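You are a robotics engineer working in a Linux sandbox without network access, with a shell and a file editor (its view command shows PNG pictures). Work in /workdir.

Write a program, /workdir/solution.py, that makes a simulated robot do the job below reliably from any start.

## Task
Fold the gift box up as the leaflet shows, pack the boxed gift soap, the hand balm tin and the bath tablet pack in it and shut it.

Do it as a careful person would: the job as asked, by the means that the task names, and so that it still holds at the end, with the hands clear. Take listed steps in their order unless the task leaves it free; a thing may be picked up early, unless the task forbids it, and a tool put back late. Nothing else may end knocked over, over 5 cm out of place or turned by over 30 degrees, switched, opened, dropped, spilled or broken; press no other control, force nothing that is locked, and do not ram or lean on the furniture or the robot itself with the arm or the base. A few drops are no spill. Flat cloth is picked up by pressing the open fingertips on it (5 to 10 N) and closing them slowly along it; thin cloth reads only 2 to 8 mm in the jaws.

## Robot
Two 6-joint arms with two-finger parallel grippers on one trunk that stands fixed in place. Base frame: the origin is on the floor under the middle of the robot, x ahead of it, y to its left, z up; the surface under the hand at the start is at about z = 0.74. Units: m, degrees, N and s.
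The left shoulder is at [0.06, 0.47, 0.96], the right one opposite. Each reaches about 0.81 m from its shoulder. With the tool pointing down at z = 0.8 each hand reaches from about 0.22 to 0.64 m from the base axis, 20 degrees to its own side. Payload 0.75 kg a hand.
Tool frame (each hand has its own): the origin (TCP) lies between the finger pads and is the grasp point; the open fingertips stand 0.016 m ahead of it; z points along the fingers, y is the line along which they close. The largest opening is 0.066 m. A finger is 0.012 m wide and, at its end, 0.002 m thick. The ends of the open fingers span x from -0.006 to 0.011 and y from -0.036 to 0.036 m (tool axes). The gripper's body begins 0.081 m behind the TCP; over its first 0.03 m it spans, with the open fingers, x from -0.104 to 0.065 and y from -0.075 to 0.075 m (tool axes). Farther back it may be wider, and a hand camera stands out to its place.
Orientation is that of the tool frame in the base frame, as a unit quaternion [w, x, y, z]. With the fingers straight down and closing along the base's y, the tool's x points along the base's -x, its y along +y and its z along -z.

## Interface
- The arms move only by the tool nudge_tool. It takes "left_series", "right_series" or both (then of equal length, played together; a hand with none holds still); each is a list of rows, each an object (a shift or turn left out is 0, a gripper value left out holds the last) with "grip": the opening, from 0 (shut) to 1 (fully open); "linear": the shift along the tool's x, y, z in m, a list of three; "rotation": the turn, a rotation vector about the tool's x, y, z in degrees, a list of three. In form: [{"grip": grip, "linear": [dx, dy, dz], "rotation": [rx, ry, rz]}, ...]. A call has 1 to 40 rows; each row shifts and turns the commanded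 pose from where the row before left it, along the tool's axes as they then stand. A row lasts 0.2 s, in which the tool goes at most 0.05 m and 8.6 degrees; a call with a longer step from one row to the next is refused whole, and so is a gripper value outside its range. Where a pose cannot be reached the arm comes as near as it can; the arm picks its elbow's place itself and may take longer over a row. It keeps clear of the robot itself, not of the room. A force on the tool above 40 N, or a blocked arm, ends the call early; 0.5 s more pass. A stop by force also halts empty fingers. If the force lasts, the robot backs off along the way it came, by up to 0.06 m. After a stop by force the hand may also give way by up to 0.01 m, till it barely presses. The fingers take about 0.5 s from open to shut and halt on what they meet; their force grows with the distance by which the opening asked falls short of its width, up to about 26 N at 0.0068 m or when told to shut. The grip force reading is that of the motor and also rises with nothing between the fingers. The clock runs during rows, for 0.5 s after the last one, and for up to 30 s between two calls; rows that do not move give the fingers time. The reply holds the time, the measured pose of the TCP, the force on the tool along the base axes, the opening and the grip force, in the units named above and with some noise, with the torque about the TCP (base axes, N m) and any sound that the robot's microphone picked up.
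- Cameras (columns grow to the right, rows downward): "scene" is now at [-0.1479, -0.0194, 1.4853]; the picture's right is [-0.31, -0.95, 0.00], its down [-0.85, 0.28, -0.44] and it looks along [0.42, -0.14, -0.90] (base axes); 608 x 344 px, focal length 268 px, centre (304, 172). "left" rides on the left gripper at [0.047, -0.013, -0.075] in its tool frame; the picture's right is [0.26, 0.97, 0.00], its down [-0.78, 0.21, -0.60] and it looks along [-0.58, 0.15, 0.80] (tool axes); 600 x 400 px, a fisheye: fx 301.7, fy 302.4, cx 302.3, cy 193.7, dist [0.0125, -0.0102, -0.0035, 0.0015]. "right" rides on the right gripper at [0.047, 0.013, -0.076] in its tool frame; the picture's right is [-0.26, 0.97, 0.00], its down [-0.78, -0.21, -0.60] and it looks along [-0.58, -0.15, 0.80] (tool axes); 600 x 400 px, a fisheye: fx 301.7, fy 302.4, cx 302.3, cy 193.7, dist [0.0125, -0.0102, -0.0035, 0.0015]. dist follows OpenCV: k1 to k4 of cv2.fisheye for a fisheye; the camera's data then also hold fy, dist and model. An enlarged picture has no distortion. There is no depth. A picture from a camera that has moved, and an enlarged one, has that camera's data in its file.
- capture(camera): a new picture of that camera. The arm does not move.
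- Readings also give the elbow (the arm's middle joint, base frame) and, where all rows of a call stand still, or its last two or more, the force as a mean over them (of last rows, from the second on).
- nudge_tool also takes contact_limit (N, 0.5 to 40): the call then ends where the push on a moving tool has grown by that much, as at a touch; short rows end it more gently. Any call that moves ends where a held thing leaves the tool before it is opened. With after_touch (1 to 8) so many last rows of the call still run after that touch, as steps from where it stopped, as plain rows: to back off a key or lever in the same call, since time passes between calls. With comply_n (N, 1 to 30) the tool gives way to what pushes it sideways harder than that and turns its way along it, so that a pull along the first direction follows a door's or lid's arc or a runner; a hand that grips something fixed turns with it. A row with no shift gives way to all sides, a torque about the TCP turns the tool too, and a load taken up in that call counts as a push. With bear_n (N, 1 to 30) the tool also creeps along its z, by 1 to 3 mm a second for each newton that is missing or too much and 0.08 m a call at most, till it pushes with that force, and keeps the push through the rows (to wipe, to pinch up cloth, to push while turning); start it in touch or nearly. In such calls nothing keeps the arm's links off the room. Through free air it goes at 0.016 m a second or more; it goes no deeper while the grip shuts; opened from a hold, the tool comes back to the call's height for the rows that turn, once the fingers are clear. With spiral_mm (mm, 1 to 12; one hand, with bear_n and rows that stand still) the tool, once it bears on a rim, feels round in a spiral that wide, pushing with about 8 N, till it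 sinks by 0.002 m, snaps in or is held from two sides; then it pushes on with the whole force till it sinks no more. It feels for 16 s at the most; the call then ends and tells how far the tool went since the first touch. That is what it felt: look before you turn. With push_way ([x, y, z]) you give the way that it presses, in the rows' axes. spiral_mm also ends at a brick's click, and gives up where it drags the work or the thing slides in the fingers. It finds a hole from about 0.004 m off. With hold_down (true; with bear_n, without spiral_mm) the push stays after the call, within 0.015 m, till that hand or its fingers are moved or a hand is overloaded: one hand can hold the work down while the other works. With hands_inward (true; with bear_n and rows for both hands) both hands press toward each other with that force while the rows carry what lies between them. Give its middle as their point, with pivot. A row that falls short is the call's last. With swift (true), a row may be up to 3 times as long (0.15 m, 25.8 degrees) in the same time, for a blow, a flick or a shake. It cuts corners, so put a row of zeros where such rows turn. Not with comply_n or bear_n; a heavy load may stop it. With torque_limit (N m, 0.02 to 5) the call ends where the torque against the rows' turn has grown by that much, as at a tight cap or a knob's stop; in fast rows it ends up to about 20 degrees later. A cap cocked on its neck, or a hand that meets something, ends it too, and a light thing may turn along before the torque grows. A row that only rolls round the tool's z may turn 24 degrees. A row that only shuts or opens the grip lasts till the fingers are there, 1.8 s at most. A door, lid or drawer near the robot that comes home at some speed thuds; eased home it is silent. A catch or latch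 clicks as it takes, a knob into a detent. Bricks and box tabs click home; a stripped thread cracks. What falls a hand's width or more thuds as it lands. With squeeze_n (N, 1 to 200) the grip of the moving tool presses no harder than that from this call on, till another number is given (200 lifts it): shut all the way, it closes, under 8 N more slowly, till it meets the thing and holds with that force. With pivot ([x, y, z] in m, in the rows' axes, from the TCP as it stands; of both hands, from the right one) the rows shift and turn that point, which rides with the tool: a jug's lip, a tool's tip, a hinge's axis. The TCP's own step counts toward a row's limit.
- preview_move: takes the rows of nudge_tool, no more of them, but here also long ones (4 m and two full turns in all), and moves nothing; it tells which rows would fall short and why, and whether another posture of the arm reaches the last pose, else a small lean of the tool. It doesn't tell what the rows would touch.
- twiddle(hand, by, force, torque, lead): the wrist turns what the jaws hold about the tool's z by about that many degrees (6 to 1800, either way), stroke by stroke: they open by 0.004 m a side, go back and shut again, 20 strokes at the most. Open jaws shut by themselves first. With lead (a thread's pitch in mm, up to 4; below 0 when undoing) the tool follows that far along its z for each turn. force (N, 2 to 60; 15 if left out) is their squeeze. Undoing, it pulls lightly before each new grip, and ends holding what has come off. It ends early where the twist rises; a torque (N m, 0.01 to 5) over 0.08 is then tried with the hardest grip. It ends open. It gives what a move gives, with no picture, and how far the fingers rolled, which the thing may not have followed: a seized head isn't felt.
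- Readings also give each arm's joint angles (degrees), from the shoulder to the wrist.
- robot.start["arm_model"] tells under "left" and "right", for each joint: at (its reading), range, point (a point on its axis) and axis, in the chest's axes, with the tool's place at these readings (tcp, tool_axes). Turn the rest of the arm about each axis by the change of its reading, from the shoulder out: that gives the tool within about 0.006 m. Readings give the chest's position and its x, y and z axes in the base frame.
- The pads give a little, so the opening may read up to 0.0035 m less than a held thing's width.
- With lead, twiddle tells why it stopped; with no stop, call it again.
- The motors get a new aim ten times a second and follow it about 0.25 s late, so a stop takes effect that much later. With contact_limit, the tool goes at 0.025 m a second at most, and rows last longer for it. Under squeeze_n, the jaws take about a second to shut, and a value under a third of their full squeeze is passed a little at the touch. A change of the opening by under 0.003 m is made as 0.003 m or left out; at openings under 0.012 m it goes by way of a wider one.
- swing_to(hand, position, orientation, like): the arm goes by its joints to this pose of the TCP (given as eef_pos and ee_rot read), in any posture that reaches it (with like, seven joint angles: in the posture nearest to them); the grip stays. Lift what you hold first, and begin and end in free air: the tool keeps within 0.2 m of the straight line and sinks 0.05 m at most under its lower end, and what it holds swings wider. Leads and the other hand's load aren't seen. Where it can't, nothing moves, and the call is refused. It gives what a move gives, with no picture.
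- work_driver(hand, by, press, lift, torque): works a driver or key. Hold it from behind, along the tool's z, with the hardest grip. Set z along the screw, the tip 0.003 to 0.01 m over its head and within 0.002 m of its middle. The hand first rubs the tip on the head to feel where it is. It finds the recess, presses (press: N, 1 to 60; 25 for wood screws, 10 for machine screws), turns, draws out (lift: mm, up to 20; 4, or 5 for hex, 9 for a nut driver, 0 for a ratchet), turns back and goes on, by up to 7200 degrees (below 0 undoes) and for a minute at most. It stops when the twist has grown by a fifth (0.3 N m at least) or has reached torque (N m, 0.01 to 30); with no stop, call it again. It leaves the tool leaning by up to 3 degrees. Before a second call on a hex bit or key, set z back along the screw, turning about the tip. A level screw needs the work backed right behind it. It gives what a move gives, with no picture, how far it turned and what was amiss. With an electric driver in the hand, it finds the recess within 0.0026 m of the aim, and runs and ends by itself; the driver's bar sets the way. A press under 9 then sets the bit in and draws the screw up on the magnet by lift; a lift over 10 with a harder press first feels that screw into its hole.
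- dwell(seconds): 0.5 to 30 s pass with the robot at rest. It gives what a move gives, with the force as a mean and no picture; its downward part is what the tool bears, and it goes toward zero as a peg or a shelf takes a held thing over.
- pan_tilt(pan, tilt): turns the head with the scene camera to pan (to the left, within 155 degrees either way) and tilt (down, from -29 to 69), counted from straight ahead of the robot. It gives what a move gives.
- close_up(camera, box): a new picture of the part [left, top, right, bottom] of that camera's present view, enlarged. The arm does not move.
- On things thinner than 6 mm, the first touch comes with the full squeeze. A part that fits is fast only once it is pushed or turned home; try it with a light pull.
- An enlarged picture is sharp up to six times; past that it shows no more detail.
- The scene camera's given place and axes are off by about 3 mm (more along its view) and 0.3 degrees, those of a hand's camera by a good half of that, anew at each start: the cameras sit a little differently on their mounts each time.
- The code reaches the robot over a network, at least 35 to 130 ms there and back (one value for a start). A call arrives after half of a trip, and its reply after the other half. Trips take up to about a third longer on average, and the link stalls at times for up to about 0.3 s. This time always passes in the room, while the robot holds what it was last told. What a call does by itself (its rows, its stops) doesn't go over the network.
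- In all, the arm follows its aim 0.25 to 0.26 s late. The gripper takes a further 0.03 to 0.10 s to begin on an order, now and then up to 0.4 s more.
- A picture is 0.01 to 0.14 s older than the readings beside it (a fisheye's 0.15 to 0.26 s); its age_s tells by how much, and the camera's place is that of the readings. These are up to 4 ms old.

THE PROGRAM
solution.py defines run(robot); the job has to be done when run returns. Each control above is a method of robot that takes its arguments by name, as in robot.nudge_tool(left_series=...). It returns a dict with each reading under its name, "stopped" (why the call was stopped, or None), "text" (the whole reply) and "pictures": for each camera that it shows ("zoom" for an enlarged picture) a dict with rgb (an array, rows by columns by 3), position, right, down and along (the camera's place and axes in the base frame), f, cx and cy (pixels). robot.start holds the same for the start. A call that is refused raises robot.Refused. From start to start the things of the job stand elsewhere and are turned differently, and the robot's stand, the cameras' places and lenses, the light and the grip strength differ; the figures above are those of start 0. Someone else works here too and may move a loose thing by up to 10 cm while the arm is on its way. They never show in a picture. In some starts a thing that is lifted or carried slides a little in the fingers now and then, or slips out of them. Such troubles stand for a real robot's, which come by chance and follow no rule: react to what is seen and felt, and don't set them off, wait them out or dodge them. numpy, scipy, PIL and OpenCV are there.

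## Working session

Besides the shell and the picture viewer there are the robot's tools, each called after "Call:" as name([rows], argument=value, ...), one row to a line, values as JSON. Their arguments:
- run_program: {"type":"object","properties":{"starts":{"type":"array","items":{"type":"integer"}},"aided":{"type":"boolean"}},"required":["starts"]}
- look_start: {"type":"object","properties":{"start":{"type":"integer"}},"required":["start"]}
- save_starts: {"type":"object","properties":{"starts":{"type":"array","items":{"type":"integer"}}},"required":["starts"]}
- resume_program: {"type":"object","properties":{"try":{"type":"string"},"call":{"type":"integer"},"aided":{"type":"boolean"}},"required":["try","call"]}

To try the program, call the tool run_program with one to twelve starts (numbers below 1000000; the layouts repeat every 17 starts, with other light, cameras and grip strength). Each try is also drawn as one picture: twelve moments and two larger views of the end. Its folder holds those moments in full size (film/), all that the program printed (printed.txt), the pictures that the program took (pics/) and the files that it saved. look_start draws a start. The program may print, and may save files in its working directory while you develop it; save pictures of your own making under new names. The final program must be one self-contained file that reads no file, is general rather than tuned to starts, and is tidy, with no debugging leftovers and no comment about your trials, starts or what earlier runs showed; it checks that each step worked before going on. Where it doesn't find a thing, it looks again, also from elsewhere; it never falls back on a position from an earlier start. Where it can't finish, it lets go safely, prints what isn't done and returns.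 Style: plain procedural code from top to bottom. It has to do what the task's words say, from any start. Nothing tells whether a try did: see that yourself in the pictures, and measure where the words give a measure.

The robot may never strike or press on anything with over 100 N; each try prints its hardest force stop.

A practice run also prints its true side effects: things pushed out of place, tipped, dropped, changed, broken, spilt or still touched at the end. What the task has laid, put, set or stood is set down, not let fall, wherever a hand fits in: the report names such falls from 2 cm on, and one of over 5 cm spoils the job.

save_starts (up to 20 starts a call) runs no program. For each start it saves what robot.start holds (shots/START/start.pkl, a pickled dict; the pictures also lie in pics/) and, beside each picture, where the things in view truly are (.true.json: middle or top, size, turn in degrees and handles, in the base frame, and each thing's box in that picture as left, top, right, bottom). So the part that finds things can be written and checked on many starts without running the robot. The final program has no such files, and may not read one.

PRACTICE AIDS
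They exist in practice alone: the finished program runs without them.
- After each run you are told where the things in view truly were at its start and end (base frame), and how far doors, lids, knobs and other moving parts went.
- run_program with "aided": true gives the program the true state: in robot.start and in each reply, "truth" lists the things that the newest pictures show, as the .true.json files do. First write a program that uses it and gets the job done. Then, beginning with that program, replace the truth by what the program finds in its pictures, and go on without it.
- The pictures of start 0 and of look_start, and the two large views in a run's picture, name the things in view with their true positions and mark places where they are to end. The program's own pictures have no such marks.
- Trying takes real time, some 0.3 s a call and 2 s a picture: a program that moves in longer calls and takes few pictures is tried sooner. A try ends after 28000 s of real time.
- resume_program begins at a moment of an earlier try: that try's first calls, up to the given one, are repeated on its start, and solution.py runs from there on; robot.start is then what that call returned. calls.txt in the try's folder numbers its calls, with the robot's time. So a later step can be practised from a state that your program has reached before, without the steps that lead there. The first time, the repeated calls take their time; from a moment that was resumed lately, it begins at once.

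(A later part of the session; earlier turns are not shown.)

```bash
cd /workdir && cat dev/folds.py
```

```text
# ---------------------------------------------------------------- folding
OPENING, TIP_EDGE = 66.0, (-1.5, 10.3)    # mm: the jaws' widest gap, and a fingertip's two corners along the tool's x
OWN = {'left': 1.0, 'right': -1.0}        # each hand's own side along y
OTHER = {'left': 'right', 'right': 'left'}
NO_PUSH = np.zeros(3)


def cos_sin(degrees):
    return np.cos(np.radians(degrees)), np.sin(np.radians(degrees))


def attitude(lean_x, lean_y, roll):
    return posture(lean_x, lean_y, roll)


def placed(point, axes, opening, push=NO_PUSH, finger=NO_PUSH, corner=NO_PUSH):
    """The pose, from box-frame terms, that puts the fingertips at a point: between them, or with the pad of the
    finger that lies toward `finger`; with the tip's middle, or with its corner that lies toward `corner`."""
    across = np.sign(axes[:, 1] @ finger) * (opening / 2 + 0.5)
    along = np.mean(TIP_EDGE) + np.sign(axes[:, 0] @ corner) * np.ptp(TIP_EDGE) / 2
    spin = rz(BOX['yaw'])
    return pose(at(*(point - across * axes[:, 1] - along * axes[:, 0])), spin @ axes, opening / OPENING, spin @ push)


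def reach(robot, hand, target, clear=0.075):
    """Come to a pose from above, by way of this height over the table."""
    tip, axes = goal(hand)[:2]
    if tip[2] < TABLE + clear - 0.005:
        move(robot, hand, (np.r_[tip[:2], TABLE + clear], axes))
    over = np.r_[target[0][:2], max(TABLE + clear, target[0][2])]
    move(robot, hand, (over, target[1], target[2]), target, step=0.04)


def hold(robot, hand, x, y, lean=30, force=20, opening=OPENING, heading=0):
    """Press the card to the table with both fingertips."""
    axes = rz(heading) @ attitude(0, lean * OWN[hand], 90 * OWN[hand])
    down = rz(heading) @ (OWN[hand] * EY)
    reach(robot, hand, placed(np.array([x, y, 12]), axes, opening, corner=down))
    move(robot, hand, *(placed(np.array([x, y, 2]), axes, opening, -EZ * f, corner=down) for f in (0, force)), step=0.006)


def brace(hand, force):
    """Poses in which the holding hand takes up this sideways force (box frame) as well."""
    tip, axes, grip, push = goal(hand)
    return route(hand, [(tip, axes, grip, rz(BOX['yaw']) @ force + EZ * push[2])])


def let_go(robot, hand, height=0.075):
    tip, axes = goal(hand)[:2]
    move(robot, hand, (tip, axes), (np.r_[tip[:2], max(tip[2], TABLE + height)], axes))


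def raise_flap(robot, hand, hinge, out, along, length, lean=8, flip=1, nip=8.5, upright=32):
    """Catch a flat panel's edge with one corner of a fingertip, lift it a little by friction and roll the other
    corner under it. Returns the pose, for any angle of the panel, in which that finger carries it."""
    def axes(tilt, twist):
        z = -unit(out * np.tan(np.radians(lean)) + along * np.tan(np.radians(tilt)) + EZ)
        y = unit(np.cross(along, z)) * flip
        return turn(np.cross(along, out), twist) @ np.c_[np.cross(y, z), y, z]

    def catch(gap, height, push=NO_PUSH, tilt=-3, twist=14):
        height += np.ptp(TIP_EDGE) * max(0, cos_sin(tilt)[1])
        return placed(hinge + out * (length + gap) + EZ * height, axes(tilt, twist), OPENING, push, out, -along)

    def carry(angle, nip=0.0, bend=4.0, depth=6.0):
        c, s = cos_sin(angle)
        radial, normal = c * out + s * EZ, c * EZ - s * out
        point = hinge + 1.5 * EZ + length * radial - 1.5 * normal
        point -= depth * (EZ if angle < 90 else radial)
        return placed(point + 10 * along, axes(np.interp(angle, [20, 70], [32, upright]), 0), OPENING, bend * normal - nip * radial, out, along)

    reach(robot, hand, catch(8, 12))
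    move(robot, hand, catch(8, -1), catch(8, -1, -2 * EZ), step=0.005)
    table = in_box(where(hand)[0])[2] - in_box(catch(8, 0)[0])[2]
    push = -nip * out - EZ
    play(robot, **{hand: route(hand, [catch(0, table - 1), catch(0, table - 1, push)], 0.003),
                   OTHER[hand]: brace(OTHER[hand], 0.4 * nip * out)})
    say('nipped %.1f'%table, hand)
    lifted = [catch(-0.5, table, push, tilt, twist) for tilt, twist in ((12, 14), (34, 14), (34, 0))]
    move(robot, hand, *lifted, step=0.003)
    say('rolled', hand)
    return carry


def fold_flap(robot, hand, hinge, out, along, length, angle, force, **how):
    carry = raise_flap(robot, hand, hinge, out, along, length, **how)
    way = [carry(a, max(0, 8 - a / 9), 3, 6 + a / 45) for a in np.arange(20, angle - 19, 10)]
    play(robot, **{hand: route(hand, way, 0.01), OTHER[hand]: brace(OTHER[hand], NO_PUSH)})
    follow_truth()
    move(robot, hand, carry(angle, 0, force, 9), step=0.008)
    say('bent', hand)
    c, s = cos_sin(angle)
    for _ in range(3):
        note(robot.dwell(seconds=3))
        force = insist(robot, hand, rz(BOX['yaw']) @ (c * EZ - s * out), 16)
        say('insisted %.1f' % force, hand)
    move(robot, hand, *(carry(a, 0, 0, 9) for a in np.arange(angle - 15, 64, -15)), step=0.015)
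    let_go(robot, hand)
    say('free', hand)


def drag(robot, hand, x, y, yaw):
    """Slide the box to this place under the hand that holds it."""
    tip, axes, grip, _ = goal(hand)
    start_tip, start_axes = where(hand)
    middle = at(0, 0, 0)
    spin = rz(yaw - BOX['yaw'])
    end = np.array([x, y, TABLE]) + spin @ (tip - middle)
    pull = unit(end - tip) * 6 - EZ * 12
    move(robot, hand, (tip, axes, grip, pull), (end, spin @ axes, grip, pull), step=0.015)
    log('drag force', insist(robot, hand, unit(end - tip), 14, 0.003))
    move(robot, hand, (end, spin @ axes, grip, -EZ * 20))
    now_tip, now_axes = where(hand)
    turned = rotvec(now_axes @ start_axes.T)[2]
    middle = now_tip + rz(turned) @ (middle - start_tip)
    BOX.update(x=middle[0], y=middle[1], yaw=BOX['yaw'] + turned)


def fold_ear(robot, hand, s, e, angle=150, seconds=5):
    """Take an ear between the loosely open jaws and swing it inward about its hinge."""
    def ways(a):
        c, n = cos_sin(a)
        return np.array([-s * n, e * c, 0]), np.array([-s * c, -e * n, 0])

    def fork(a, opening, force=0.0, height=None, back=1.5):
        radial, normal = ways(a)
        height = height or np.interp(a, [45, 110], [13, 32])
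        z = -unit(EZ - normal * np.tan(np.radians(8)))
        x = unit(np.cross(np.cross(z, ways(max(a, 2))[0]), z)) * s
        point = np.array([s * 88, e * 78.2, height]) + 45 * radial - back * normal
        return placed(point, np.c_[x, np.cross(z, x), z], opening, force * normal, finger=-normal)

    start = GAUGE['ear'][s]
    reach(robot, hand, fork(start, 48, back=25))
    move(robot, hand, fork(start, 24), *(fork(a, np.interp(a, [-30, -5], [24, 13]), 0.7) for a in np.linspace(start, angle, 30)[1:]))
    say('ear bent', hand)
    note(robot.dwell(seconds=seconds))
    move(robot, hand, *(fork(a, 18) for a in np.arange(angle - 10, 90, -5)), fork(85, 36, back=18),
         fork(85, 36, height=72, back=18))
    say('ear free', hand)


def square_side(robot, hand, s):
    """Push a side wall upright, till its ears stand on the floor."""
    def outer(x, z, force=0.0):
        return placed(np.array([s * x, 30, z]), attitude(6 * s, 0, -90), 40, -s * force * EX, finger=s * EX)

    reach(robot, hand, outer(108, 42))
    move(robot, hand, outer(87, 42, 2), step=0.008)
    say('square', hand)
    move(robot, hand, outer(106, 42), outer(106, 75))
    say('squared', hand)


def fold_front(robot, hand, x=-20):
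    """Raise the front wall, roll the inner wall over the ears and squeeze it home."""
    carry = raise_flap(robot, hand, np.array([x - 10, -81.6, 0]), -EY, EX, 113.4, flip=-1, nip=5, upright=0)
    way = [carry(a, max(0, 4 - a / 12), 1.5, 6 + a / 8) for a in np.arange(12, 97, 6)]
    play(robot, **{hand: route(hand, way, 0.012), OTHER[hand]: brace(OTHER[hand], NO_PUSH)})
    say('wall up', hand)
    move(robot, hand, *(carry(a, 0, 0, 18) for a in (90, 75, 60, 45)))
    say('wall free', hand)
    let_go(robot, hand, 0.13)


def roll_inner(robot, hand, x=-45):
    def inner(y, z, lean, opening, push=NO_PUSH):
        return placed(np.array([x, y, z]), attitude(0, -lean, 0), opening, push, finger=EY)

    def rolled(a):
        c, s = cos_sin(a)
        y, z = -75 + 34 * c - 2 * s, 54 + 34 * s + 2 * c
        lean = np.interp(a, [-70, -15], [0, 25])
        return inner(y, z, lean, 50 if a > 0 else (y + 84.5) / cos_sin(lean)[0], 4 * np.array([0, s, -c]))

    swing(robot, hand, *inner(-182, 140, 25, 50)[:2])
    move(robot, hand, inner(-182, 80, 25, 50), inner(-170, 58, 25, 50), inner(-140, 58, 25, 50))
    move(robot, hand, inner(-115, 78, 25, 50), inner(-85, 88, 25, 50, 2 * EY), step=0.012)
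    say('pushed', hand)
    for stop in (45, 0, -45, -80):
        move(robot, hand, *(rolled(a) for a in np.arange(stop + 30, stop - 1, -7.5)), step=0.008)
        say('rolled %d' % stop, hand)
    snap(robot)
    move(robot, hand, inner(-78, 18, 0, 0), inner(-78, 18, 0, 0))
    say('squeezed', hand)
    note(robot.dwell(seconds=1))
    move(robot, hand, inner(-63, 18, 0, 30), inner(-63, 18, 0, 30), inner(-63, 80, 0, 30))
    say('front free', hand)


def lid_ways(angle):
    """Along and square to a panel of the lid that points up from the table by this angle."""
    c, s = cos_sin(angle)
    return np.array([0, c, s]), np.array([0, -s, c])


def lid_hinge(back):
    return np.array([0, 81.6, 1.5]) + 52.9 * lid_ways(back)[0]


def raise_back(robot, hand, x=-10):
    """Lift the lid's end, pinch it and swing it up till the back wall stands against the ears."""
    def scoop(a, lean, depth, opening, pull=0.0):
        radial, normal = lid_ways(a)
        axes = attitude(0, lean, 0)
        point = np.array([x, 81.6, 1.5]) + 251 * radial - 1.5 * normal + depth * axes[:, 2]
        return placed(point, axes, opening, pull * radial, finger=EY)

    carry = raise_flap(robot, hand, np.array([x - 10, 81.6, 0]), EY, EX, 251.4, flip=1, nip=5)
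    way = [carry(3, 4, 1), scoop(6, 30, 8, 66, -3), scoop(9, 48, 22, 66, -1), scoop(24, 60, 30, 40)]
    play(robot, **{hand: route(hand, way, 0.012), OTHER[hand]: brace(OTHER[hand], NO_PUSH)})
    say('scooped', hand)
    move(robot, hand, scoop(28, 62, 30, 20), scoop(28, 62, 30, 8), *[scoop(28, 62, 30, 0)] * 3)
    say('pinched', hand)
    for stop in (50, 75, 96):
        move(robot, hand, *(scoop(a, 90 - a, 30, 0, 4) for a in np.linspace(stop - 18, stop, 5)))
        say('back up', hand)
    note(robot.dwell(seconds=4))
    move(robot, hand, *(scoop(a, 90 - a, 30, 0) for a in np.arange(90, 54, -5)))
    say('back down', hand)
    move(robot, hand, scoop(52, 38, 30, 30), scoop(50, 38, 30, 30), scoop(50, 38, -15, 30))
    say('back free', hand)


def fold_wing(robot, hand, s, angle=128, seconds=4):
    """Pinch a wing of the standing lid and turn it inward about its hinge."""
    along, inward = lid_ways(BOX['back'] + BOX['lid'])
    root = lid_hinge(BOX['back']) + 82.1 * s * EX + 114 * along

    def pinch(a, opening, back=0.0):
        c, n = cos_sin(a)
        radial, normal = s * c * EX + n * inward, c * inward - s * n * EX
        z = -unit(along + radial * np.tan(np.radians(np.interp(a, [10, 90], [0, 35]))))
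        y = -normal
        return placed(root + 30 * radial - back * z, np.c_[np.cross(y, z), y, z], opening)

    swing(robot, hand, *pinch(0, 40, 50)[:2])
    move(robot, hand, pinch(0, 40, 50), pinch(0, 40), pinch(0, 0), pinch(0, 0), pinch(0, 0))
    say('pinched', hand)
    for stop in (45, 90, angle):
        move(robot, hand, *(pinch(a, 0) for a in np.linspace(stop - 40, stop, 7)))
        say('wing %d' % stop, hand)
    note(robot.dwell(seconds=seconds))
    move(robot, hand, *(pinch(a, 0) for a in np.arange(angle - 7, 0.6 * angle, -7)))
    say('wing back', hand)
    move(robot, hand, pinch(0.6 * angle, 24), pinch(0.6 * angle, 24), pinch(0.6 * angle, 24, 55))
    say('wing free', hand)


def fold_tuck(robot, hand, low=20, angle=135, seconds=4):
    """Pinch the lid's flap and turn it over, lowering the lid to make room for the wrist."""
    start = BOX['back'] + BOX['lid']

    def pinch(lid, a, opening, back=0.0):
        radial, normal = lid_ways(lid + a)
        point = lid_hinge(BOX['back'] + lid - start) + 153.5 * lid_ways(lid)[0] + (20 + back) * radial
        return placed(point, np.c_[-EX, -normal, -radial], opening)

    swing(robot, hand, *pinch(start, 0, 40, 45)[:2])
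    move(robot, hand, pinch(start, 0, 40, 45), pinch(start, 0, 40), *[pinch(start, 0, 0)] * 3)
    say('pinched', hand)
    move(robot, hand, *(pinch(start + (low - start) * k, angle * k, 0) for k in np.linspace(0.05, 1, 20)))
    say('flap bent', hand)
    note(robot.dwell(seconds=seconds))
    rest = 0.6 * angle
    move(robot, hand, *(pinch(low + (start - low) * k, angle + (rest - angle) * k, 0) for k in np.linspace(0.1, 1, 10)))
    say('flap back', hand)
    move(robot, hand, pinch(start, rest, 24), pinch(start, rest, 24), pinch(start, rest, 24, 45))
    say('flap free', hand)


def crimp_wing(robot, hand, s, gap=15, seconds=4):
    """With one finger behind the lid, push a half-bent wing over with the other and squeeze it down."""
    along, inward = lid_ways(BOX['back'] + BOX['lid'])
    root = lid_hinge(BOX['back']) + 110 * along

    def jaws(x, behind, opening, back=0.0):
        point = root + s * x * EX - behind * inward + back * along
        return placed(point, np.c_[-EX, -inward, -along], opening, finger=-inward)

    move(robot, hand, jaws(114, 20, 52, 55), jaws(114, 20, 52))
    say('beside', hand)
    move(robot, hand, jaws(80, 20, 52), jaws(58, 6, 40), step=0.012)
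    say('pushed', hand)
    move(robot, hand, jaws(48, 2, 30), jaws(46, 2, gap), jaws(46, 2, gap), step=0.012)
    say('crimped', hand, 'right')
    note(robot.dwell(seconds=seconds))
    move(robot, hand, jaws(46, 8, 60), jaws(46, 8, 60), jaws(46, 8, 60, 55))
    say('wing free', hand)


def crimp_tuck(robot, hand, gap=0, seconds=6):
    """With one finger behind the lid, push the half-bent flap over with the other and squeeze it down."""
    along, inward = lid_ways(BOX['back'] + BOX['lid'])

    def jaws(s, behind, opening):
        point = lid_hinge(BOX['back']) + s * along - behind * inward
        return placed(point, np.c_[-EX, -inward, -along], opening, finger=-inward)

    swing(robot, hand, *jaws(200, 20, 52)[:2])
    move(robot, hand, jaws(200, 20, 52), jaws(172, 20, 52))
    move(robot, hand, jaws(150, 20, 52), jaws(125, 6, 40), step=0.012)
    say('pushed', hand)
    move(robot, hand, jaws(108, 2, 30), jaws(102, 2, 15), *[jaws(102, 2, gap)] * 2, step=0.012)
    say('crimped', hand, 'right')
    note(robot.dwell(seconds=seconds))
    say('crimped', hand, 'right')
    move(robot, hand, *[jaws(102, 8, 62)] * 3, jaws(185, 8, 62))
    say('flap free', hand)
```

```bash
cd /workdir && ./mk e14 050 436.8 && cat dev/model.py dev/setup.py dev/dbg.py dev/show.py
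```

```text
resume 050_start9 call ['217'] 436.8
dry ok: calls 28 pictures 1 time 52


# ---------------------------------------------------------------- the blank
# Box frame: origin under the middle of the floor, x to the right side, y to the lid. Sizes in mm, on the flat blank.
CARD = 3.0


def mirrored(points):
    return [(-x, y) for x, y in reversed(points)]


def both_halves(points):
    return points + mirrored(points)


def blank_panels():
    """name: (parent, hinge point, hinge axis, outline); a positive turn about the axis folds the panel up."""
    panels = {
        'floor': (None, (0, 0), (1, 0), both_halves([(86.5, -81.6), (86.5, 81.6)])),
        'front': ('floor', (0, -81.6), (-1, 0), both_halves([(87.5, -134.6), (87.5, -81.6)])),
        'top': ('front', (0, -134.6), (-1, 0), both_halves([(84, -141.3), (84, -134.6)])),
        'inner': ('top', (0, -141.3), (-1, 0), both_halves([(29, -192), (32, -195), (63, -195), (66, -192),
                                                            (81, -192), (84, -141.3)])),
        'back': ('floor', (0, 81.6), (1, 0), both_halves([(86.5, 81.6), (86.5, 134.5)])),
        'lid': ('back', (0, 134.5), (1, 0), both_halves([(82.3, 134.5), (82.3, 288)])),
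        'flap': ('lid', (0, 288), (1, 0), both_halves([(77.5, 288), (65.7, 333)]))}
    side = [(86.5, -78.5), (139.3, -78.5), (139.3, 78.5), (86.5, 78.5)]
    ear = [(90, 78.5), (137.6, 78.5), (137.6, 118), (128, 138.3), (90, 138.3)]
    wing = [(82.3, 141.5), (92, 143.5), (101.5, 149), (110, 158), (118.5, 172), (126.7, 190.5), (126.7, 264),
            (82.3, 281)]
    for name, s, flip in (('right', 1, list), ('left', -1, mirrored)):
        panels[name] = ('floor', (86.5 * s, 0), (0, -s), flip(side))
        panels[name + ' back ear'] = (name, (0, 78.2), (1, 0), flip(ear))
        panels[name + ' front ear'] = (name, (0, -78.2), (-1, 0), flip([(x, -y) for x, y in reversed(ear)]))
        panels[name + ' wing'] = ('lid', (82.1 * s, 0), (0, -s), flip(wing))
    return panels


PANELS = blank_panels()
BOX = {'x': 0.0, 'y': 0.0, 'yaw': 0.0, **{name: 0.0 for name in PANELS if name != 'floor'}}


def panel_frames(box):
    """name: (turn, shift) that take flat blank coordinates (mm, z from the card's middle) to the base frame (m)."""
    frames = {'floor': (rz(box['yaw']) / 1000, np.array([box['x'], box['y'], TABLE + CARD / 2000]))}
    for name, (parent, point, axis, _) in PANELS.items():
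        if parent:
            spin, shift = frames[parent]
            fold = rx(axis[0] * box[name]) if axis[0] else ry(axis[1] * box[name])
            point = np.array([*point, 0.0])
            frames[name] = (spin @ fold, shift + spin @ (point - fold @ point))
    return frames


def at(x, y, z):
    """A point given in mm in the box frame, in the base frame."""
    return np.array([BOX['x'], BOX['y'], TABLE]) + rz(BOX['yaw']) @ np.array([x, y, z]) / 1000


def in_box(point):
    return rz(-BOX['yaw']) @ (point - at(0, 0, 0)) * 1000


def blank_mask(scale, yaw, size):
    """The flat blank seen from above, in a square picture around the floor's middle."""
    mask = np.zeros((size, size), np.uint8)
    for _, _, _, outline in PANELS.values():
        points = np.array(outline) @ rz(yaw)[:2, :2].T / 1000 * scale + (size - 1) / 2
        cv2.fillPoly(mask, [np.round(points * 16).astype(np.int32)], 1, shift=4)
    return mask


def blank_rim():
    """Points along the flat blank's outer edge, with their outward directions."""
    mask = cv2.morphologyEx(blank_mask(1000, 0, 801), cv2.MORPH_CLOSE, np.ones((7, 7), np.uint8))
    points, outward = [], []
    for _, _, _, outline in PANELS.values():
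        for a, b in zip(np.array(outline, float), np.roll(np.array(outline, float), -1, 0)):
            count = int(np.linalg.norm(b - a) / 6)
            normal = unit([(b - a)[1], -(b - a)[0]])
            for k in range(count):
                point = a + (b - a) * (k + 0.5) / count
                if not any(mask[tuple(np.round(point + normal * d + 400).astype(int)[::-1])] for d in (3, 8)):
                    points.append([*point, CARD / 2])
                    outward.append([*normal, 0])
    return np.array(points), np.array(outward)


# ---------------------------------------------------------------- getting ready
def posture(lean_x, lean_y, roll, yaw=0.0):
    """Tool axes: the wrist leans toward +x and +y by these degrees; at roll 0 the jaws close along y."""
    z = -unit([np.tan(np.radians(lean_x)), np.tan(np.radians(lean_y)), 1])
    y = unit(np.cross(z, rz(roll) @ -EX))
    return rz(yaw) @ np.c_[np.cross(y, z), y, z]


PARK = {hand: (np.array([0.29, -0.45 * MIRROR[hand], 0.98]), posture(0, 0, 0)) for hand in HANDS}


def survey(robot):
    for hand in HANDS:
        swing(robot, hand, *PARK[hand])
    note(robot.pan_tilt(pan=8, tilt=52))
    scene = look(robot, 'scene')
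    if find_blank(scene) < 0.4:
        raise Trouble('the flat gift box is not in sight')
    views = [zoom(robot, scene, rim_points(BOX['x'], BOX['y'], BOX['yaw'], RIM))]
    calibrate(views, [25, 12, 5, 3])
    y = BOX['y']
    stations = {'left': [(0.33, y + 0.15, 0.92, -10, 25, -100), (0.34, y - 0.02, 0.90, 0, 25, 0),
                         (0.35, y - 0.02, 0.92, 0, 0, 80), (0.33, y + 0.08, 0.87, 10, 10, -50)],
                'right': [(0.33, min(y - 0.12, 0.06), 0.92, -15, -30, 100), (0.33, min(y - 0.1, 0.03), 0.92, -10, -20, 10),
                          (0.33, min(y - 0.1, -0.02), 0.90, 0, -5, 60), (0.34, min(y - 0.04, 0.09), 0.88, -20, -35, 45)]}
    for hand in HANDS:
        for *tip, lean_x, lean_y, roll in stations[hand]:
            swing(robot, hand, np.array(tip), posture(lean_x, lean_y, roll))
            views.append(look(robot, hand))
        swing(robot, hand, *PARK[hand])
    return scene, views, calibrate(views, [40, 25, 12, 5, 3, 3])


import pickle, base64, os
np.set_printoptions(precision=1, suppress=True, linewidth=220)
DRY=bool(os.environ.get('DRY'))
ANG = {}; CAM={}; GAUGE={}; OUT=[]; DATA=[]
SHORT = {'left side':'L','right side':'R','left front ear':'lf','right front ear':'rf','left back ear':'lb','right back ear':'rb','front wall':'F','wall top':'T','inner wall':'I','back wall':'B','lid':'D','lid flap':'P','left lid wing':'lw','right lid wing':'rw'}
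def truth():
    out=[]
    for t in LAST.get('truth',[]):
        n=t['name'][9:]
        if n in SHORT and 'now' in t:
            if abs(t['now']-ANG.get(n,0))>=.9: out.append('%s=%.0f'%(SHORT[n],t['now'])); ANG[n]=t['now']
        if t['name']=='gift box':
            b=(t['centre'],t['yaw'],t['tilt'])
            if b!=ANG.get('box'): out.append('box=%.0f,%.0f,%.0f y%.0f t%.0f'%(*np.array(b[0])*1000-[0,0,740],b[1],b[2])); ANG['box']=b
    return ' '.join(out)
B=at; inB=in_box
def tool(a,b,c): return posture(a,b,c,BOX['yaw'])
def F(x,y,z): return rz(BOX['yaw'])@np.array([x,y,z],float)
def log(*a):
    OUT.append(' '.join(str(x) for x in a)); open('out.txt','w').write('\n'.join(OUT)+'\n')
def iv(v): return '(%s)'%','.join('%.0f'%(x+0) for x in np.round(v)+0)
def say(tag,*hands):
    s='%s t=%.1f '%(tag,LAST['time_s'])
    for h in hands:
        s+='%s%s e%s f%s o%.0f '%(h[0],iv(inB(where(h)[0])),iv(rz(-BOX['yaw'])@(where(h)[0]-goal(h)[0])*1000),iv(rz(-BOX['yaw'])@LAST[h+'_contact_force']),LAST[h+'_opening']*1000)
    log(s+truth())
def snap(robot,x=0,y=0,z=30,size=130):
    if 'scene' not in CAM: CAM['scene']=robot.capture(camera='scene')['pictures']['scene']
    c=CAM['scene']; d=B(x,y,z)-c['position']; k=c['f']/(d@c['along'])
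    u,v=c['cx']+k*d@c['right'],c['cy']+k*d@c['down']; w=size/1000*k
    robot.close_up(camera='scene',box=[int(u-w*1.5),int(v-w*.85),int(u+w*1.5),int(v+w*.85)])
KEEP=['ARM','BOX','MOUNT','CAM','ANG','GAUGE','WORLD']
def save_state():
    if 'scene' in CAM: CAM['scene']={a:b for a,b in CAM['scene'].items() if a not in('rgb','light','green','warm')}
    pickle.dump((LAST['time_s'],{k:globals()[k] for k in KEEP if k in globals()}),open('states.pkl','ab'))
def load_state(robot):
    for k,v in pickle.loads(base64.b64decode(STATE)).items(): globals()[k].update(v)
    for h in HANDS: ARM[h].setdefault('goal',pose(*forward(h,ARM[h]['aim']+ARM[h]['offset']),1.0))
    if 'left_eef_pos' in robot.start and not DRY: note(robot.start)
    elif not DRY: note(robot.dwell(seconds=.5))
    else: robot.load(ARM); note(robot.dwell(seconds=.5))
_note=note
STD=('time_s','left_','right_','chest','head pan','left joints allow','right joints allow','stops so far')
def note(reply):
    extra=[l for l in reply['text'].split('\n') if l and not l.startswith(STD)]
    if extra: log('  !! '+' | '.join(extra)[:400])
    _note(reply)
    if not DRY: save_state()
    return reply
def ang(k):
    if DRY: return -35
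    for t in LAST.get('truth',[]):
        if SHORT.get(t['name'][9:])==k: return t['now']
    return ANG.get({v:n for n,v in SHORT.items()}[k],0)
def true_box():
    for t in LAST.get('truth',[]):
        if t['name']=='gift box': return np.array([t['centre'][0],t['centre'][1],t['yaw']])
def follow_truth():
    t=true_box()
    if t is None: return
    if 'd' not in GAUGE: GAUGE['d']=np.array([BOX['x'],BOX['y'],BOX['yaw']])-t
    BOX['x'],BOX['y'],BOX['yaw']=t+GAUGE['d']
import sys,glob,cv2,numpy as np,os
d=sys.argv[1] if len(sys.argv)>1 and sys.argv[1].startswith('runs') else sorted(glob.glob('runs/*'),key=os.path.getmtime)[-1]
print(d)
if os.path.exists(d+'/out.txt'): print(open(d+'/out.txt').read())
fs=[f for f in sorted(glob.glob(d+'/pics/*.png')) if not os.path.basename(f).startswith('000') and 'scene' not in f]
sl=[a for a in sys.argv[1:] if ':' in a]
if sl: fs=eval('fs['+sl[0]+']')
if os.path.exists("tmp/a.png"): os.remove("tmp/a.png")
if fs:
    w=600 if len(fs)<=6 else 456
    ims=[]
    for f in fs:
        im=cv2.imread(f); im=cv2.resize(im,(w,int(im.shape[0]*w/im.shape[1])),interpolation=cv2.INTER_AREA)
        im=np.clip(255*(im/255.)**.75,0,255).astype('u1')
        cv2.putText(im,os.path.basename(f)[:-4],(3,14),0,.5,(0,255,255),1); ims.append(im)
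    H=max(i.shape[0] for i in ims); ims=[np.pad(i,((0,H-i.shape[0]),(0,0),(0,0))) for i in ims]
    n=min(len(ims),3 if len(fs)<=9 else 4)
    while len(ims)%n: ims.append(ims[0]*0)
    cv2.imwrite('tmp/a.png',np.vstack([np.hstack(ims[i:i+n]) for i in range(0,len(ims),n)]))
```

```bash
cd /workdir && cat dev/vision.py dev/dry.py; for f in e7 e8 e9 e12 e13; do echo "#### $f"; cat dev/$f.py; done
```

```text
# ---------------------------------------------------------------- cameras
MOUNT = {camera: np.zeros(6) for camera in HANDS + ('scene',)}    # mm and degrees, in the camera's own axes


def make_view(picture, camera):
    u, _, vt = np.linalg.svd(np.c_[picture['right'], picture['down'], picture['along']])
    rgb = cv2.GaussianBlur(picture['rgb'].astype(np.float32), (0, 0), 0.8) + 4
    log = np.log(rgb)
    return dict(picture, camera=camera, axes=u @ vt, q=ARM[camera]['q'] if camera in HANDS else None,
                light=log.mean(2), green=log[..., 1] - 0.6 * log[..., 0] - 0.4 * log[..., 2],
                warm=log[..., 0] - log[..., 2])


def look(robot, camera):
    if camera in HANDS:
        note(robot.dwell(seconds=0.5))
    return make_view(robot.capture(camera=camera)['pictures'][camera], camera)


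def camera_pose(view, offset=None, mount=None):
    """Where the camera truly was."""
    camera, place, axes = view['camera'], view['position'], view['axes']
    mount = MOUNT[camera] if mount is None else mount
    place, axes = place + axes @ mount[:3] / 1000, axes @ rx(mount[3]) @ ry(mount[4]) @ rz(mount[5])
    if camera in HANDS:
        read_tip, read_axes = forward(camera, view['q'])
        tip, true_axes = forward(camera, view['q'] + (ARM[camera]['offset'] if offset is None else offset))
        error = true_axes @ read_axes.T
        place, axes = tip + error @ (place - read_tip), error @ axes
    return place, axes


def project(view, points, pose=None):
    place, axes = pose or camera_pose(view)
    d = (points - place) @ axes
    if view.get('model') == 'fisheye':
        r = np.hypot(d[..., 0], d[..., 1]) + 1e-9
        t = np.arctan2(r, d[..., 2])
        scale = t * np.polyval([*view['dist'][::-1], 1], np.minimum(t, 1.4) ** 2) / r
    else:
        scale = 1 / np.maximum(d[..., 2], 1e-3)
    return np.stack([view['cx'] - 0.5 + view['f'] * d[..., 0] * scale,
                     view['cy'] - 0.5 + view.get('fy', view['f']) * d[..., 1] * scale], -1)


def sample(image, pixels):
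    pixels = np.clip(pixels, -10, 5000).astype(np.float32)
    return cv2.remap(image, pixels[..., 0], pixels[..., 1], cv2.INTER_LINEAR, borderValue=float('nan'))


def zoom(robot, view, points, margin=6):
    """An enlarged scene picture that holds these points."""
    pixels = project(view, np.array(points))
    height, width = view['light'].shape
    low = np.clip(pixels.min(0) - margin, 0, [width - 20, height - 20])
    high = np.clip(pixels.max(0) + margin, low + 20, [width, height])
    reply = robot.close_up(camera='scene', box=[int(v) for v in (*low, *high)])
    return make_view(reply['pictures']['zoom'], 'scene')


GRID = 0.002
GRID_X, GRID_Y = np.meshgrid(np.arange(-0.1, 0.95, GRID), np.arange(-0.75, 0.95, GRID))


def from_above(view, height):
    """The view's light, green and warm maps laid on a level plane."""
    pixels = project(view, np.dstack([GRID_X, GRID_Y, np.full_like(GRID_X, height)]))
    return [sample(view[name], pixels) for name in ('light', 'green', 'warm')]


def table_colour(light, green):
    """The table's typical lightness and greenness."""
    near = (GRID_X > 0.25) & (GRID_X < 0.6) & (np.abs(GRID_Y) < 0.5) & (light > np.log(45))
    table = near & (green > np.percentile(green[near], 25) + 0.06)
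    return np.median(light[table]), np.median(green[table])


def find_blank(view):
    """Match the blank's outline, card within and table around; returns how well it fits (0 to 1)."""
    light, green, _ = from_above(view, TABLE + CARD / 1000)
    table_light, table_green = table_colour(light, green)
    seen = light > table_light - 0.8
    card = np.where(seen, np.clip((table_green - 0.09 - green) / 0.04, -1, 1), 0).astype(np.float32)[::2, ::2]
    best = (-1,)
    for yaw in range(-180, 180, 3):
        mask = blank_mask(0.5 / GRID, yaw, 181)
        kernel = np.ones((9, 9), np.uint8)
        inner, outer = mask - cv2.erode(mask, kernel), cv2.dilate(mask, kernel) - mask
        pattern = (0.3 * mask / mask.sum() + 0.2 * inner / inner.sum() - 0.5 * outer / outer.sum()).astype(np.float32)
        _, score, _, (i, j) = cv2.minMaxLoc(cv2.matchTemplate(card, pattern, cv2.TM_CCORR))
        best = max(best, (score, GRID_X[0, 2 * (i + 90)], GRID_Y[2 * (j + 90), 0], yaw))
    BOX.update(x=best[1], y=best[2], yaw=float(best[3]))
    return best[0]


# ---------------------------------------------------------------- calibration on the flat blank
RIM, RIM_OUT = blank_rim()
OFFSET_SPREAD = np.array([1.0, 1.0, 1.2, 2.5, 2.5, 3.0])
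MOUNT_SPREAD = {'left': np.repeat([1.5, 0.2], 3), 'right': np.repeat([1.5, 0.2], 3),
                'scene': np.array([3, 3, 6, 0.3, 0.3, 0.3])}


def rim_points(x, y, yaw, points):
    return points @ rz(yaw).T / 1000 + [x, y, TABLE + CARD / 2000]


def match_rim(view, place, reach):
    """For each rim point, the nearest card-to-table edge across it: (indices, pixels, directions)."""
    pose = camera_pose(view)
    pixels, ahead, beside = (project(view, rim_points(*place, RIM + d), pose)
                             for d in (0, RIM_OUT, np.cross(RIM_OUT, EZ)))
    along = (beside - pixels) / (np.linalg.norm(beside - pixels, axis=1, keepdims=True) + 1e-9)
    across = along[:, ::-1] * [1, -1]
    across *= np.sign(np.sum(across * (ahead - pixels), 1, keepdims=True))
    steps = np.arange(-reach - 4, reach + 4.1, 0.5)
    ray = pixels[:, None] + across[:, None] * steps[:, None]
    light, green = sample(view['light'], ray), sample(view['green'], ray)
    with np.errstate(invalid='ignore'):
        rise = green[:, 16:] - green[:, :-16]
        good = (rise > 0.07) & (light[:, :-16] > np.log(60)) & (light[:, 16:] > np.log(35))
        good &= light[:, :-16] > light[:, 16:] - 0.05
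    drop = np.exp(light[:, 6:-10]) - np.exp(light[:, 10:-6])
    score = np.where(good, rise if reach > 6 else drop, 0)
    peak = np.clip(score.argmax(1), 1, score.shape[1] - 2)
    rows = np.arange(len(peak))
    before, top, after = (score[rows, peak + d] for d in (-1, 0, 1))
    fine = np.clip((after - before) / np.maximum(2 * (2 * top - before - after), 1e-6), -0.5, 0.5)
    found = np.flatnonzero((top > 0) & (before > 0) & (after > 0))
    return found, (pixels + across * (steps[8:-8][peak] + 0.5 * fine)[:, None])[found], across[found]


def least_misfit(misfit, start, spread, centre, softness):
    """Robust Gauss-Newton fit of values that are known beforehand to within their spread of the centre."""
    x = np.array(start, float)
    for _ in range(3):
        r = misfit(x)
        slope = np.stack([(misfit(x + 1e-3 * spread * e) - r) / 1e-3 for e in np.eye(len(x))], 1)
        for _ in range(3):
            weight = 1 / (softness ** 2 + r ** 2)
            normal = slope.T @ (slope * weight[:, None]) + np.eye(len(x))
            step = np.linalg.solve(normal, -slope.T @ (weight * r) - (x - centre) / spread)
            x, r = x + step * spread, r + slope @ step
    return x, r, np.sqrt(np.diag(np.linalg.inv(normal))) * spread


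def calibrate(views, reaches):
    """Fit the blank's place, the joints' zero errors and the cameras' seats to the views; returns matches per view."""
    cameras = list(MOUNT)

    def unpack(x):
        return x[:3], {c: x[3 + 6 * i:9 + 6 * i] for i, c in enumerate(cameras)}, {'left': x[21:27], 'right': x[27:]}

    def misfit(x):
        place, mounts, offsets = unpack(x)
        parts = []
        for view, (found, pixels, across) in zip(views, matches):
            pose = camera_pose(view, offsets.get(view['camera']), mounts[view['camera']])
            parts.append(np.sum((project(view, rim_points(*place, RIM[found]), pose) - pixels) * across, 1))
        return np.concatenate(parts)

    spread = np.concatenate([[0.05, 0.05, 10], *(MOUNT_SPREAD[c] for c in cameras), OFFSET_SPREAD, OFFSET_SPREAD])
    for reach in reaches:
        place = [BOX['x'], BOX['y'], BOX['yaw']]
        matches = [match_rim(view, place, view.pop('reach', 4) if reach == 0 else reach) for view in views]
        x = np.concatenate([place, *MOUNT.values(), *(ARM[hand]['offset'] for hand in HANDS)])
        x, r, _ = least_misfit(misfit, x, spread, np.r_[place, np.zeros(30)], max(2.0, reach / 3))
        place, mounts, offsets = unpack(x)
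        BOX.update(x=place[0], y=place[1], yaw=place[2])
        MOUNT.update(mounts)
        for hand in HANDS:
            ARM[hand]['offset'] = offsets[hand]
    ends = np.cumsum([len(found) for found, _, _ in matches])[:-1]
    return [int(np.sum(np.abs(part) < 1.5)) for part in np.split(r, ends)], np.split(r, ends)
"""Runs solution.py against a stand-in that only integrates the rows (catches reach errors, typos and near misses)."""
import runpy,pickle,numpy as np,sys,os
from scipy.spatial import cKDTree
os.environ['DRY']='1'
g={'__name__':'dry'}; exec(compile(open('solution.py').read(),'solution.py','exec'),g); os.chdir('tmp')
st=pickle.load(open('../shots/0/start.pkl','rb'))
def boxpts(x,y,z,d=8):
    P=np.stack(np.meshgrid(*[np.linspace(a,b,max(2,int((b-a)/d)+1)) for a,b in (x,y,z)],indexing='ij'),-1)
    m=np.ones(P.shape[:3],bool); m[1:-1,1:-1,1:-1]=False
    return P[m]
BODY=np.vstack([boxpts((-30,32),(-75,75),(-127,-90)),boxpts((30,65),(-28,28),(-108,-85)),boxpts((-115,-55),(-23,23),(-155,-105)),boxpts((-60,-20),(-23,23),(-160,-127)),boxpts((-32,32),(-32,32),(-235,-127))])
def cloud(h):
    tip,R,grip,_=g['goal'](h); o=grip*33
    f=np.vstack([boxpts((-1.5-.27*d,10.3+.27*d),(o,o+min(27,2+.36*d)),(-d,-d),6) for d in range(0,86,5)])
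    f=np.vstack([f,f*[1,-1,1]])
    el,wr=g['links'](h,g['inverse'](h,tip,R))[:2]
    fore=np.vstack([wr+(el-wr)*t+.03*np.vstack([np.eye(3),-np.eye(3)]) for t in np.linspace(0,1,15)])
    return tip+f@R.T/1000,np.vstack([tip+BODY@R.T/1000,fore])
WALLS=cKDTree(np.vstack([boxpts((85,88),(-80,80),(0,54),4),boxpts((-88,-85),(-80,80),(0,54),4),boxpts((-88,88),(-83,-73),(0,56),4),boxpts((26,86),(77,84),(0,53),4),boxpts((-86,-26),(77,84),(0,53),4)]))
W={}; TAG=['start']
AT={}
def worst(k,v,p=None):
    if v<W.get((TAG[0],k),1e9): W[TAG[0],k]=v; AT[k]='' if p is None else g['iv'](g['in_box'](p))
def check():
    if not all('goal' in g['ARM'][h] for h in g['HANDS']): return
    C={h:cloud(h) for h in g['HANDS']}
    a,b=(np.vstack(C[h]) for h in g['HANDS'])
    d=cKDTree(a).query(b)[0]; worst('hands',d.min()*1000-15,b[d.argmin()])
    for h in C:
        body=C[h][1]; P=np.vstack(C[h])
        worst(h+' table',(body[:,2].min()-.74)*1000-15)
        d=np.hypot(np.maximum(P[:,0]-.16,0),np.maximum(P[:,2]-.84,0)); worst(h+' platform',d.min()*1000-25,P[d.argmin()])
        q=(body-g['at'](0,0,0))@g['rz'](g['BOX']['yaw'])*1000
        d=WALLS.query(q)[0]; worst(h+' rim',d.min()-10,body[d.argmin()])
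_rows=g['rows_to']
def rows_to(h,*a): check(); return _rows(h,*a)
g['rows_to']=rows_to
def say(tag,*h):
    bad={k[1]:str(round(v))+AT[k[1]] for k,v in W.items() if v<0}
    if bad: print('  NEAR before',tag,bad)
    W.clear()
g['say']=say
class Fake:
    class Refused(Exception): pass
    def __init__(s): s.start=st; s.r=dict(st); s.n=0; s.pics=0
    def _set(s,h,p,R):
        if g['inverse'](h,p+.016*R[:,2],R) is None: print('command out of reach',h,p)
        s.__dict__['c'+h]=(p,R)
    def _ret(s,dt):
        for h in g['HANDS']:
            if 'aim' in g['ARM'][h]:
                t,R=g['forward'](h,g['ARM'][h]['aim']); s.r[h+'_eef_pos']=(t-.016*R[:,2]).tolist(); s.r[h+'_ee_rot']=g['to_quat'](R)
        s.r['time_s']+=dt; s.n+=1; return dict(s.r)
    def load(s,A):
        for h in A:
            p,R=A[h]['command']; s._set(h,p-.016*R[:,2],R)
    def swing_to(s,hand,position,orientation,like=None):
        s._set(hand,np.array(position),g['from_quat'](orientation)); check(); return s._ret(1.6)
    def nudge_tool(s,**k):
        for h in ('left','right'):
            rows=k.get(h+'_series')
            if rows:
                n=len(rows); assert n<=40
                for w in rows:
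                    p,R=s.__dict__['c'+h]
                    assert np.linalg.norm(w.get('linear',0))<=.05 and np.linalg.norm(w.get('rotation',0))<=8.6 and 0<=w['grip']<=1
                    s._set(h,p+R@w.get('linear',[0,0,0]),R@g['from_rotvec'](w.get('rotation',[0,0,0])))
                    if 'grip' in w: s.r[h+'_opening']=w['grip']*.066
        return s._ret(.2*n+.6)
    def capture(s,camera): s.pics+=1; return s._ret(.1)
    def close_up(s,camera,box): s.pics+=1; r=s._ret(.1); r['pictures']={'zoom':st['pictures']['scene']}; return r
    def pan_tilt(s,**k): return s._ret(1)
    def dwell(s,seconds): return s._ret(seconds)
f=Fake()
try: g['run'](f)
except Exception as e:
    import traceback; print(' < '.join('%s:%d'%(t.name,t.lineno) for t in traceback.extract_tb(e.__traceback__)[::-1]),repr(e)); print('DRY FAILED')
else: say('end'); print('dry ok: calls',f.n,'pictures',f.pics,'time',round(f.r['time_s']))
#### e7
def run(robot):
    load_state(robot); follow_truth()
    swing(robot,'right',B(0,-15,80),tool(0,-25,-90))
    hold(robot,'right',-30,-30,opening=50); say('hold','right')
    drag(robot,'right',.352,.05,0); say('drag','right'); follow_truth()
    swing(robot,'left',B(110,35,80),tool(8,0,-90))
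    fold_flap(robot,'left',np.array([86.5,45,0]),EX,EY,52.8,158,9,flip=-1,nip=12)
    drag(robot,'right',.395,.045,0); say('drag','right'); follow_truth()
    let_go(robot,'right',.01); hold(robot,'right',40,-58,opening=36)
    fold_flap(robot,'left',np.array([-86.5,55,0]),-EX,-EY,52.8,158,9,flip=1,upright=3)
    follow_truth(); let_go(robot,'right'); GAUGE['ear']={1:ang('rb'),-1:ang('lb')}
    swing(robot,'left',B(0,100,80),tool(0,25,90))
    swing(robot,'right',B(-90,-120,80),tool(-7,0,-90))
    hold(robot,'left',0,100,30)
    fold_ear(robot,'right',-1,-1); follow_truth()
    drag(robot,'left',.345,.038,0); say('drag','left'); follow_truth()
    swing(robot,'right',B(90,-120,80),tool(7,0,90))
    fold_ear(robot,'right',1,-1); follow_truth()
    let_go(robot,'left')
    swing(robot,'right',B(0,-115,80),tool(0,-30,-90))
    hold(robot,'right',0,-115,30)
    swing(robot,'left',B(90,120,80),tool(7,0,-90))
    fold_ear(robot,'left',1,1); follow_truth(); square_side(robot,'left',1)
    drag(robot,'right',.385,.04,0); say('drag','right'); follow_truth()
    swing(robot,'left',B(-90,120,80),tool(-7,0,90))
    fold_ear(robot,'left',-1,1); follow_truth(); square_side(robot,'left',-1)
    let_go(robot,'right')
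    swing(robot,'right',B(0,-170,80),tool(0,-8,180))
    swing(robot,'left',B(20,10,80),tool(0,25,90))
    hold(robot,'left',30,15,25,20,40); follow_truth(); say('ready','left')
    fold_front(robot,'right',-45)
    roll_inner(robot,'right',-45)
    snap(robot)
#### e8
def run(robot):
    load_state(robot); follow_truth(); hand='right'; x=-45
    def outer(y, z, lean, opening, push=NO_PUSH):
        return placed(np.array([x, y, z]), attitude(0, -lean, 0), opening, push, finger=-EY)
    move(robot,hand,outer(-84,20,0,30),outer(-84,6,0,32),step=.005); say('low',hand)
    for o in (24,16,12,8,0):
        move(robot,hand,outer(-83.5,6,0,o),outer(-83.5,6,0,o)); say('squeeze %d gf %.0f'%(o,LAST['right_grasp_force']),hand)
        log([l for l in LAST['text'].split('\n')][12:], LAST.get('sound'))
    log(list(LAST))
    for f in (5,10,15):
        move(robot,hand,outer(-83.5,5,0,0,-f*EZ)); say('down %d'%f,hand)
    note(robot.dwell(seconds=2)); say('dwell gf %.0f'%LAST['right_grasp_force'],hand)
    move(robot,hand,outer(-92,6,0,34),outer(-92,6,0,34),outer(-92,75,0,34),outer(-160,100,0,34)); say('free',hand)
    let_go(robot,'left',.09)
    swing(robot,'left',B(0,20,90),tool(0,30,90))
    robot.capture(camera='left')
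    swing(robot,'left',B(20,0,70),tool(0,30,90))
    note(robot.dwell(seconds=.5))
    robot.capture(camera='left'); robot.close_up(camera='left',box=[150,50,450,250])
    swing(robot,'left',*PARK['left'])
    snap(robot,0,-70,10,70); say('end')
#### e9
def run(robot):
    load_state(robot); follow_truth(); hand='right'; x=-30
    def top(y, z, push=NO_PUSH):
        return placed(np.array([x, y, z]), attitude(0, -8, -90), 20, push)
    move(robot,hand,top(-120,90),top(-76,75),top(-76,66)); say('over',hand)
    for f in (5,15,20,25,30,34):
        move(robot,hand,top(-76,56,-f*EZ),step=.004); note(robot.dwell(seconds=1)); say('press %d'%f,hand)
    note(robot.dwell(seconds=3)); say('dwell',hand)
    move(robot,hand,top(-77,56),top(-77,80)); say('free',hand)
    move(robot,hand,top(-150,100)); say('free',hand)
#### e12
def behind(a, gap=0.0, force=0.0, s=132):
    back=min(a,89); along,inward=lid_ways(a)
    lean=np.interp(a,[26,90,135,180],[70,18,12,14])
    return placed(lid_hinge(back)+s*along-(1.5+gap)*inward, attitude(0,lean,-90), 50, force*inward, corner=inward+0.01*EY)
def front(y,z,push=NO_PUSH,lean=50):
    return placed(np.array([0,y,z]),attitude(0,-lean,-90),50,push)
def run(robot):
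    load_state(robot); follow_truth()
    move(robot,'right',front(-100,90),front(-77,66)); move(robot,'right',front(-77,58,-10*EZ),step=.004); say('steady','right')
    swing(robot,'left',*behind(26,12,0,200)[:2])
    move(robot,'left',behind(26,12,0,200),behind(26,12)); say('behind','left')
    for stop in (60,90,110,125,140):
        move(robot,'left',*(behind(a,0,.7) for a in np.linspace(stop-(30 if stop<100 else 12),stop,5))); say('push %d'%stop,'left','right')
    snap(robot,0,0,60,130)
    move(robot,'right',front(-77,58),front(-115,75)); say('off','right')
    move(robot,'left',behind(150,0,1),behind(157,0,1.5)); say('push 157','left')
    snap(robot,0,0,60,130)
#### e13
def carry_item(robot,hand,xy,yaw,width,lean,to,to_yaw):
    def grasp(p,yaw,z,opening):
        axes=rz(yaw)@posture(lean,0,0)
        return pose(np.r_[p,TABLE+z/1000]-axes[:,0]*.0044-axes@[0,0,-.006]*0,axes,opening/OPENING)
    swing(robot,hand,*grasp(xy,yaw,90,66)[:2])
    move(robot,hand,grasp(xy,yaw,90,66),grasp(xy,yaw,35,66)); settle(robot,hand)
    move(robot,hand,grasp(xy,yaw,6,66),step=.012)
    move(robot,hand,*[grasp(xy,yaw,6,0)]*6,squeeze_n=10); say('gripped gf %.0f'%LAST['right_grasp_force'],hand)
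    move(robot,hand,grasp(xy,yaw,85,0),carrying=True); say('lifted',hand)
    p=at(*to,0)[:2]; y=to_yaw+BOX['yaw']
    move(robot,hand,grasp(p,y,85,0),carrying=True); settle(robot,hand)
    move(robot,hand,grasp(p,y,30,0),grasp(p,y,8,0),step=.012); say('down',hand)
    move(robot,hand,*[grasp(p,y,8,width+7)]*2,grasp(p,y,85,width+7),squeeze_n=200); say('put',hand)

def item(name):
    return ITEMS[name]
ITEMS={'bath':([.437,-.194],-33),'soap':([.308,-.243],0),'tin':([.596,-.162],25)}
def pack(robot,name,width,lean,to):
    for k in range(3):
        try: return carry_item(robot,'right',*ITEMS[name],width,lean,to,0)
        except Trouble as e:
            log(e); note(robot.dwell(seconds=1))
            for t in LAST['truth']:
                if name in t['name']: ITEMS[name]=(t['centre'][:2],25 if name=='tin' else (t['yaw']+90)%180-90)
def behind(a, gap=0.0, force=0.0, s=132):
    back=min(a,89); along,inward=lid_ways(a)
    lean=np.interp(a,[26,90,135,180],[70,18,12,14])
    return placed(lid_hinge(back)+s*along-(1.5+gap)*inward, attitude(0,lean,-90), 50, force*inward, corner=inward+0.01*EY)
def front(y,z,push=NO_PUSH,lean=50):
    return placed(np.array([0,y,z]),attitude(0,-lean,-90),50,push)

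def run(robot):
    load_state(robot); follow_truth()
    swing(robot,'left',B(0,280,220),tool(0,20,-90))
    drag(robot,'right',.355,-.01,0); say('drag','right'); follow_truth()
    let_go(robot,'right',.09); say('free')
    pack(robot,'bath',36,-15,(-24,-28)); follow_truth()
    pack(robot,'soap',48,-15,(30,22)); follow_truth()
    pack(robot,'tin',48,-20,(-41,27)); follow_truth()
    swing(robot,'right',B(0,-150,100),tool(0,-20,-90))
    move(robot,'right',front(-100,90),front(-77,66)); move(robot,'right',front(-77,58,-10*EZ),step=.004); say('steady','right')
    swing(robot,'left',*behind(26,12,0,200)[:2])
    move(robot,'left',behind(26,12,0,200),behind(26,12)); say('behind','left')
    for stop in (60,90,110,125,140):
        move(robot,'left',*(behind(a,0,.7) for a in np.linspace(stop-(30 if stop<100 else 12),stop,5))); say('push %d'%stop,'left','right')
    move(robot,'right',front(-77,58),front(-115,75)); say('off','right')
    move(robot,'left',behind(150,0,1),behind(157,0,1.5)); say('push 157','left')
    snap(robot,0,0,60,130)
```

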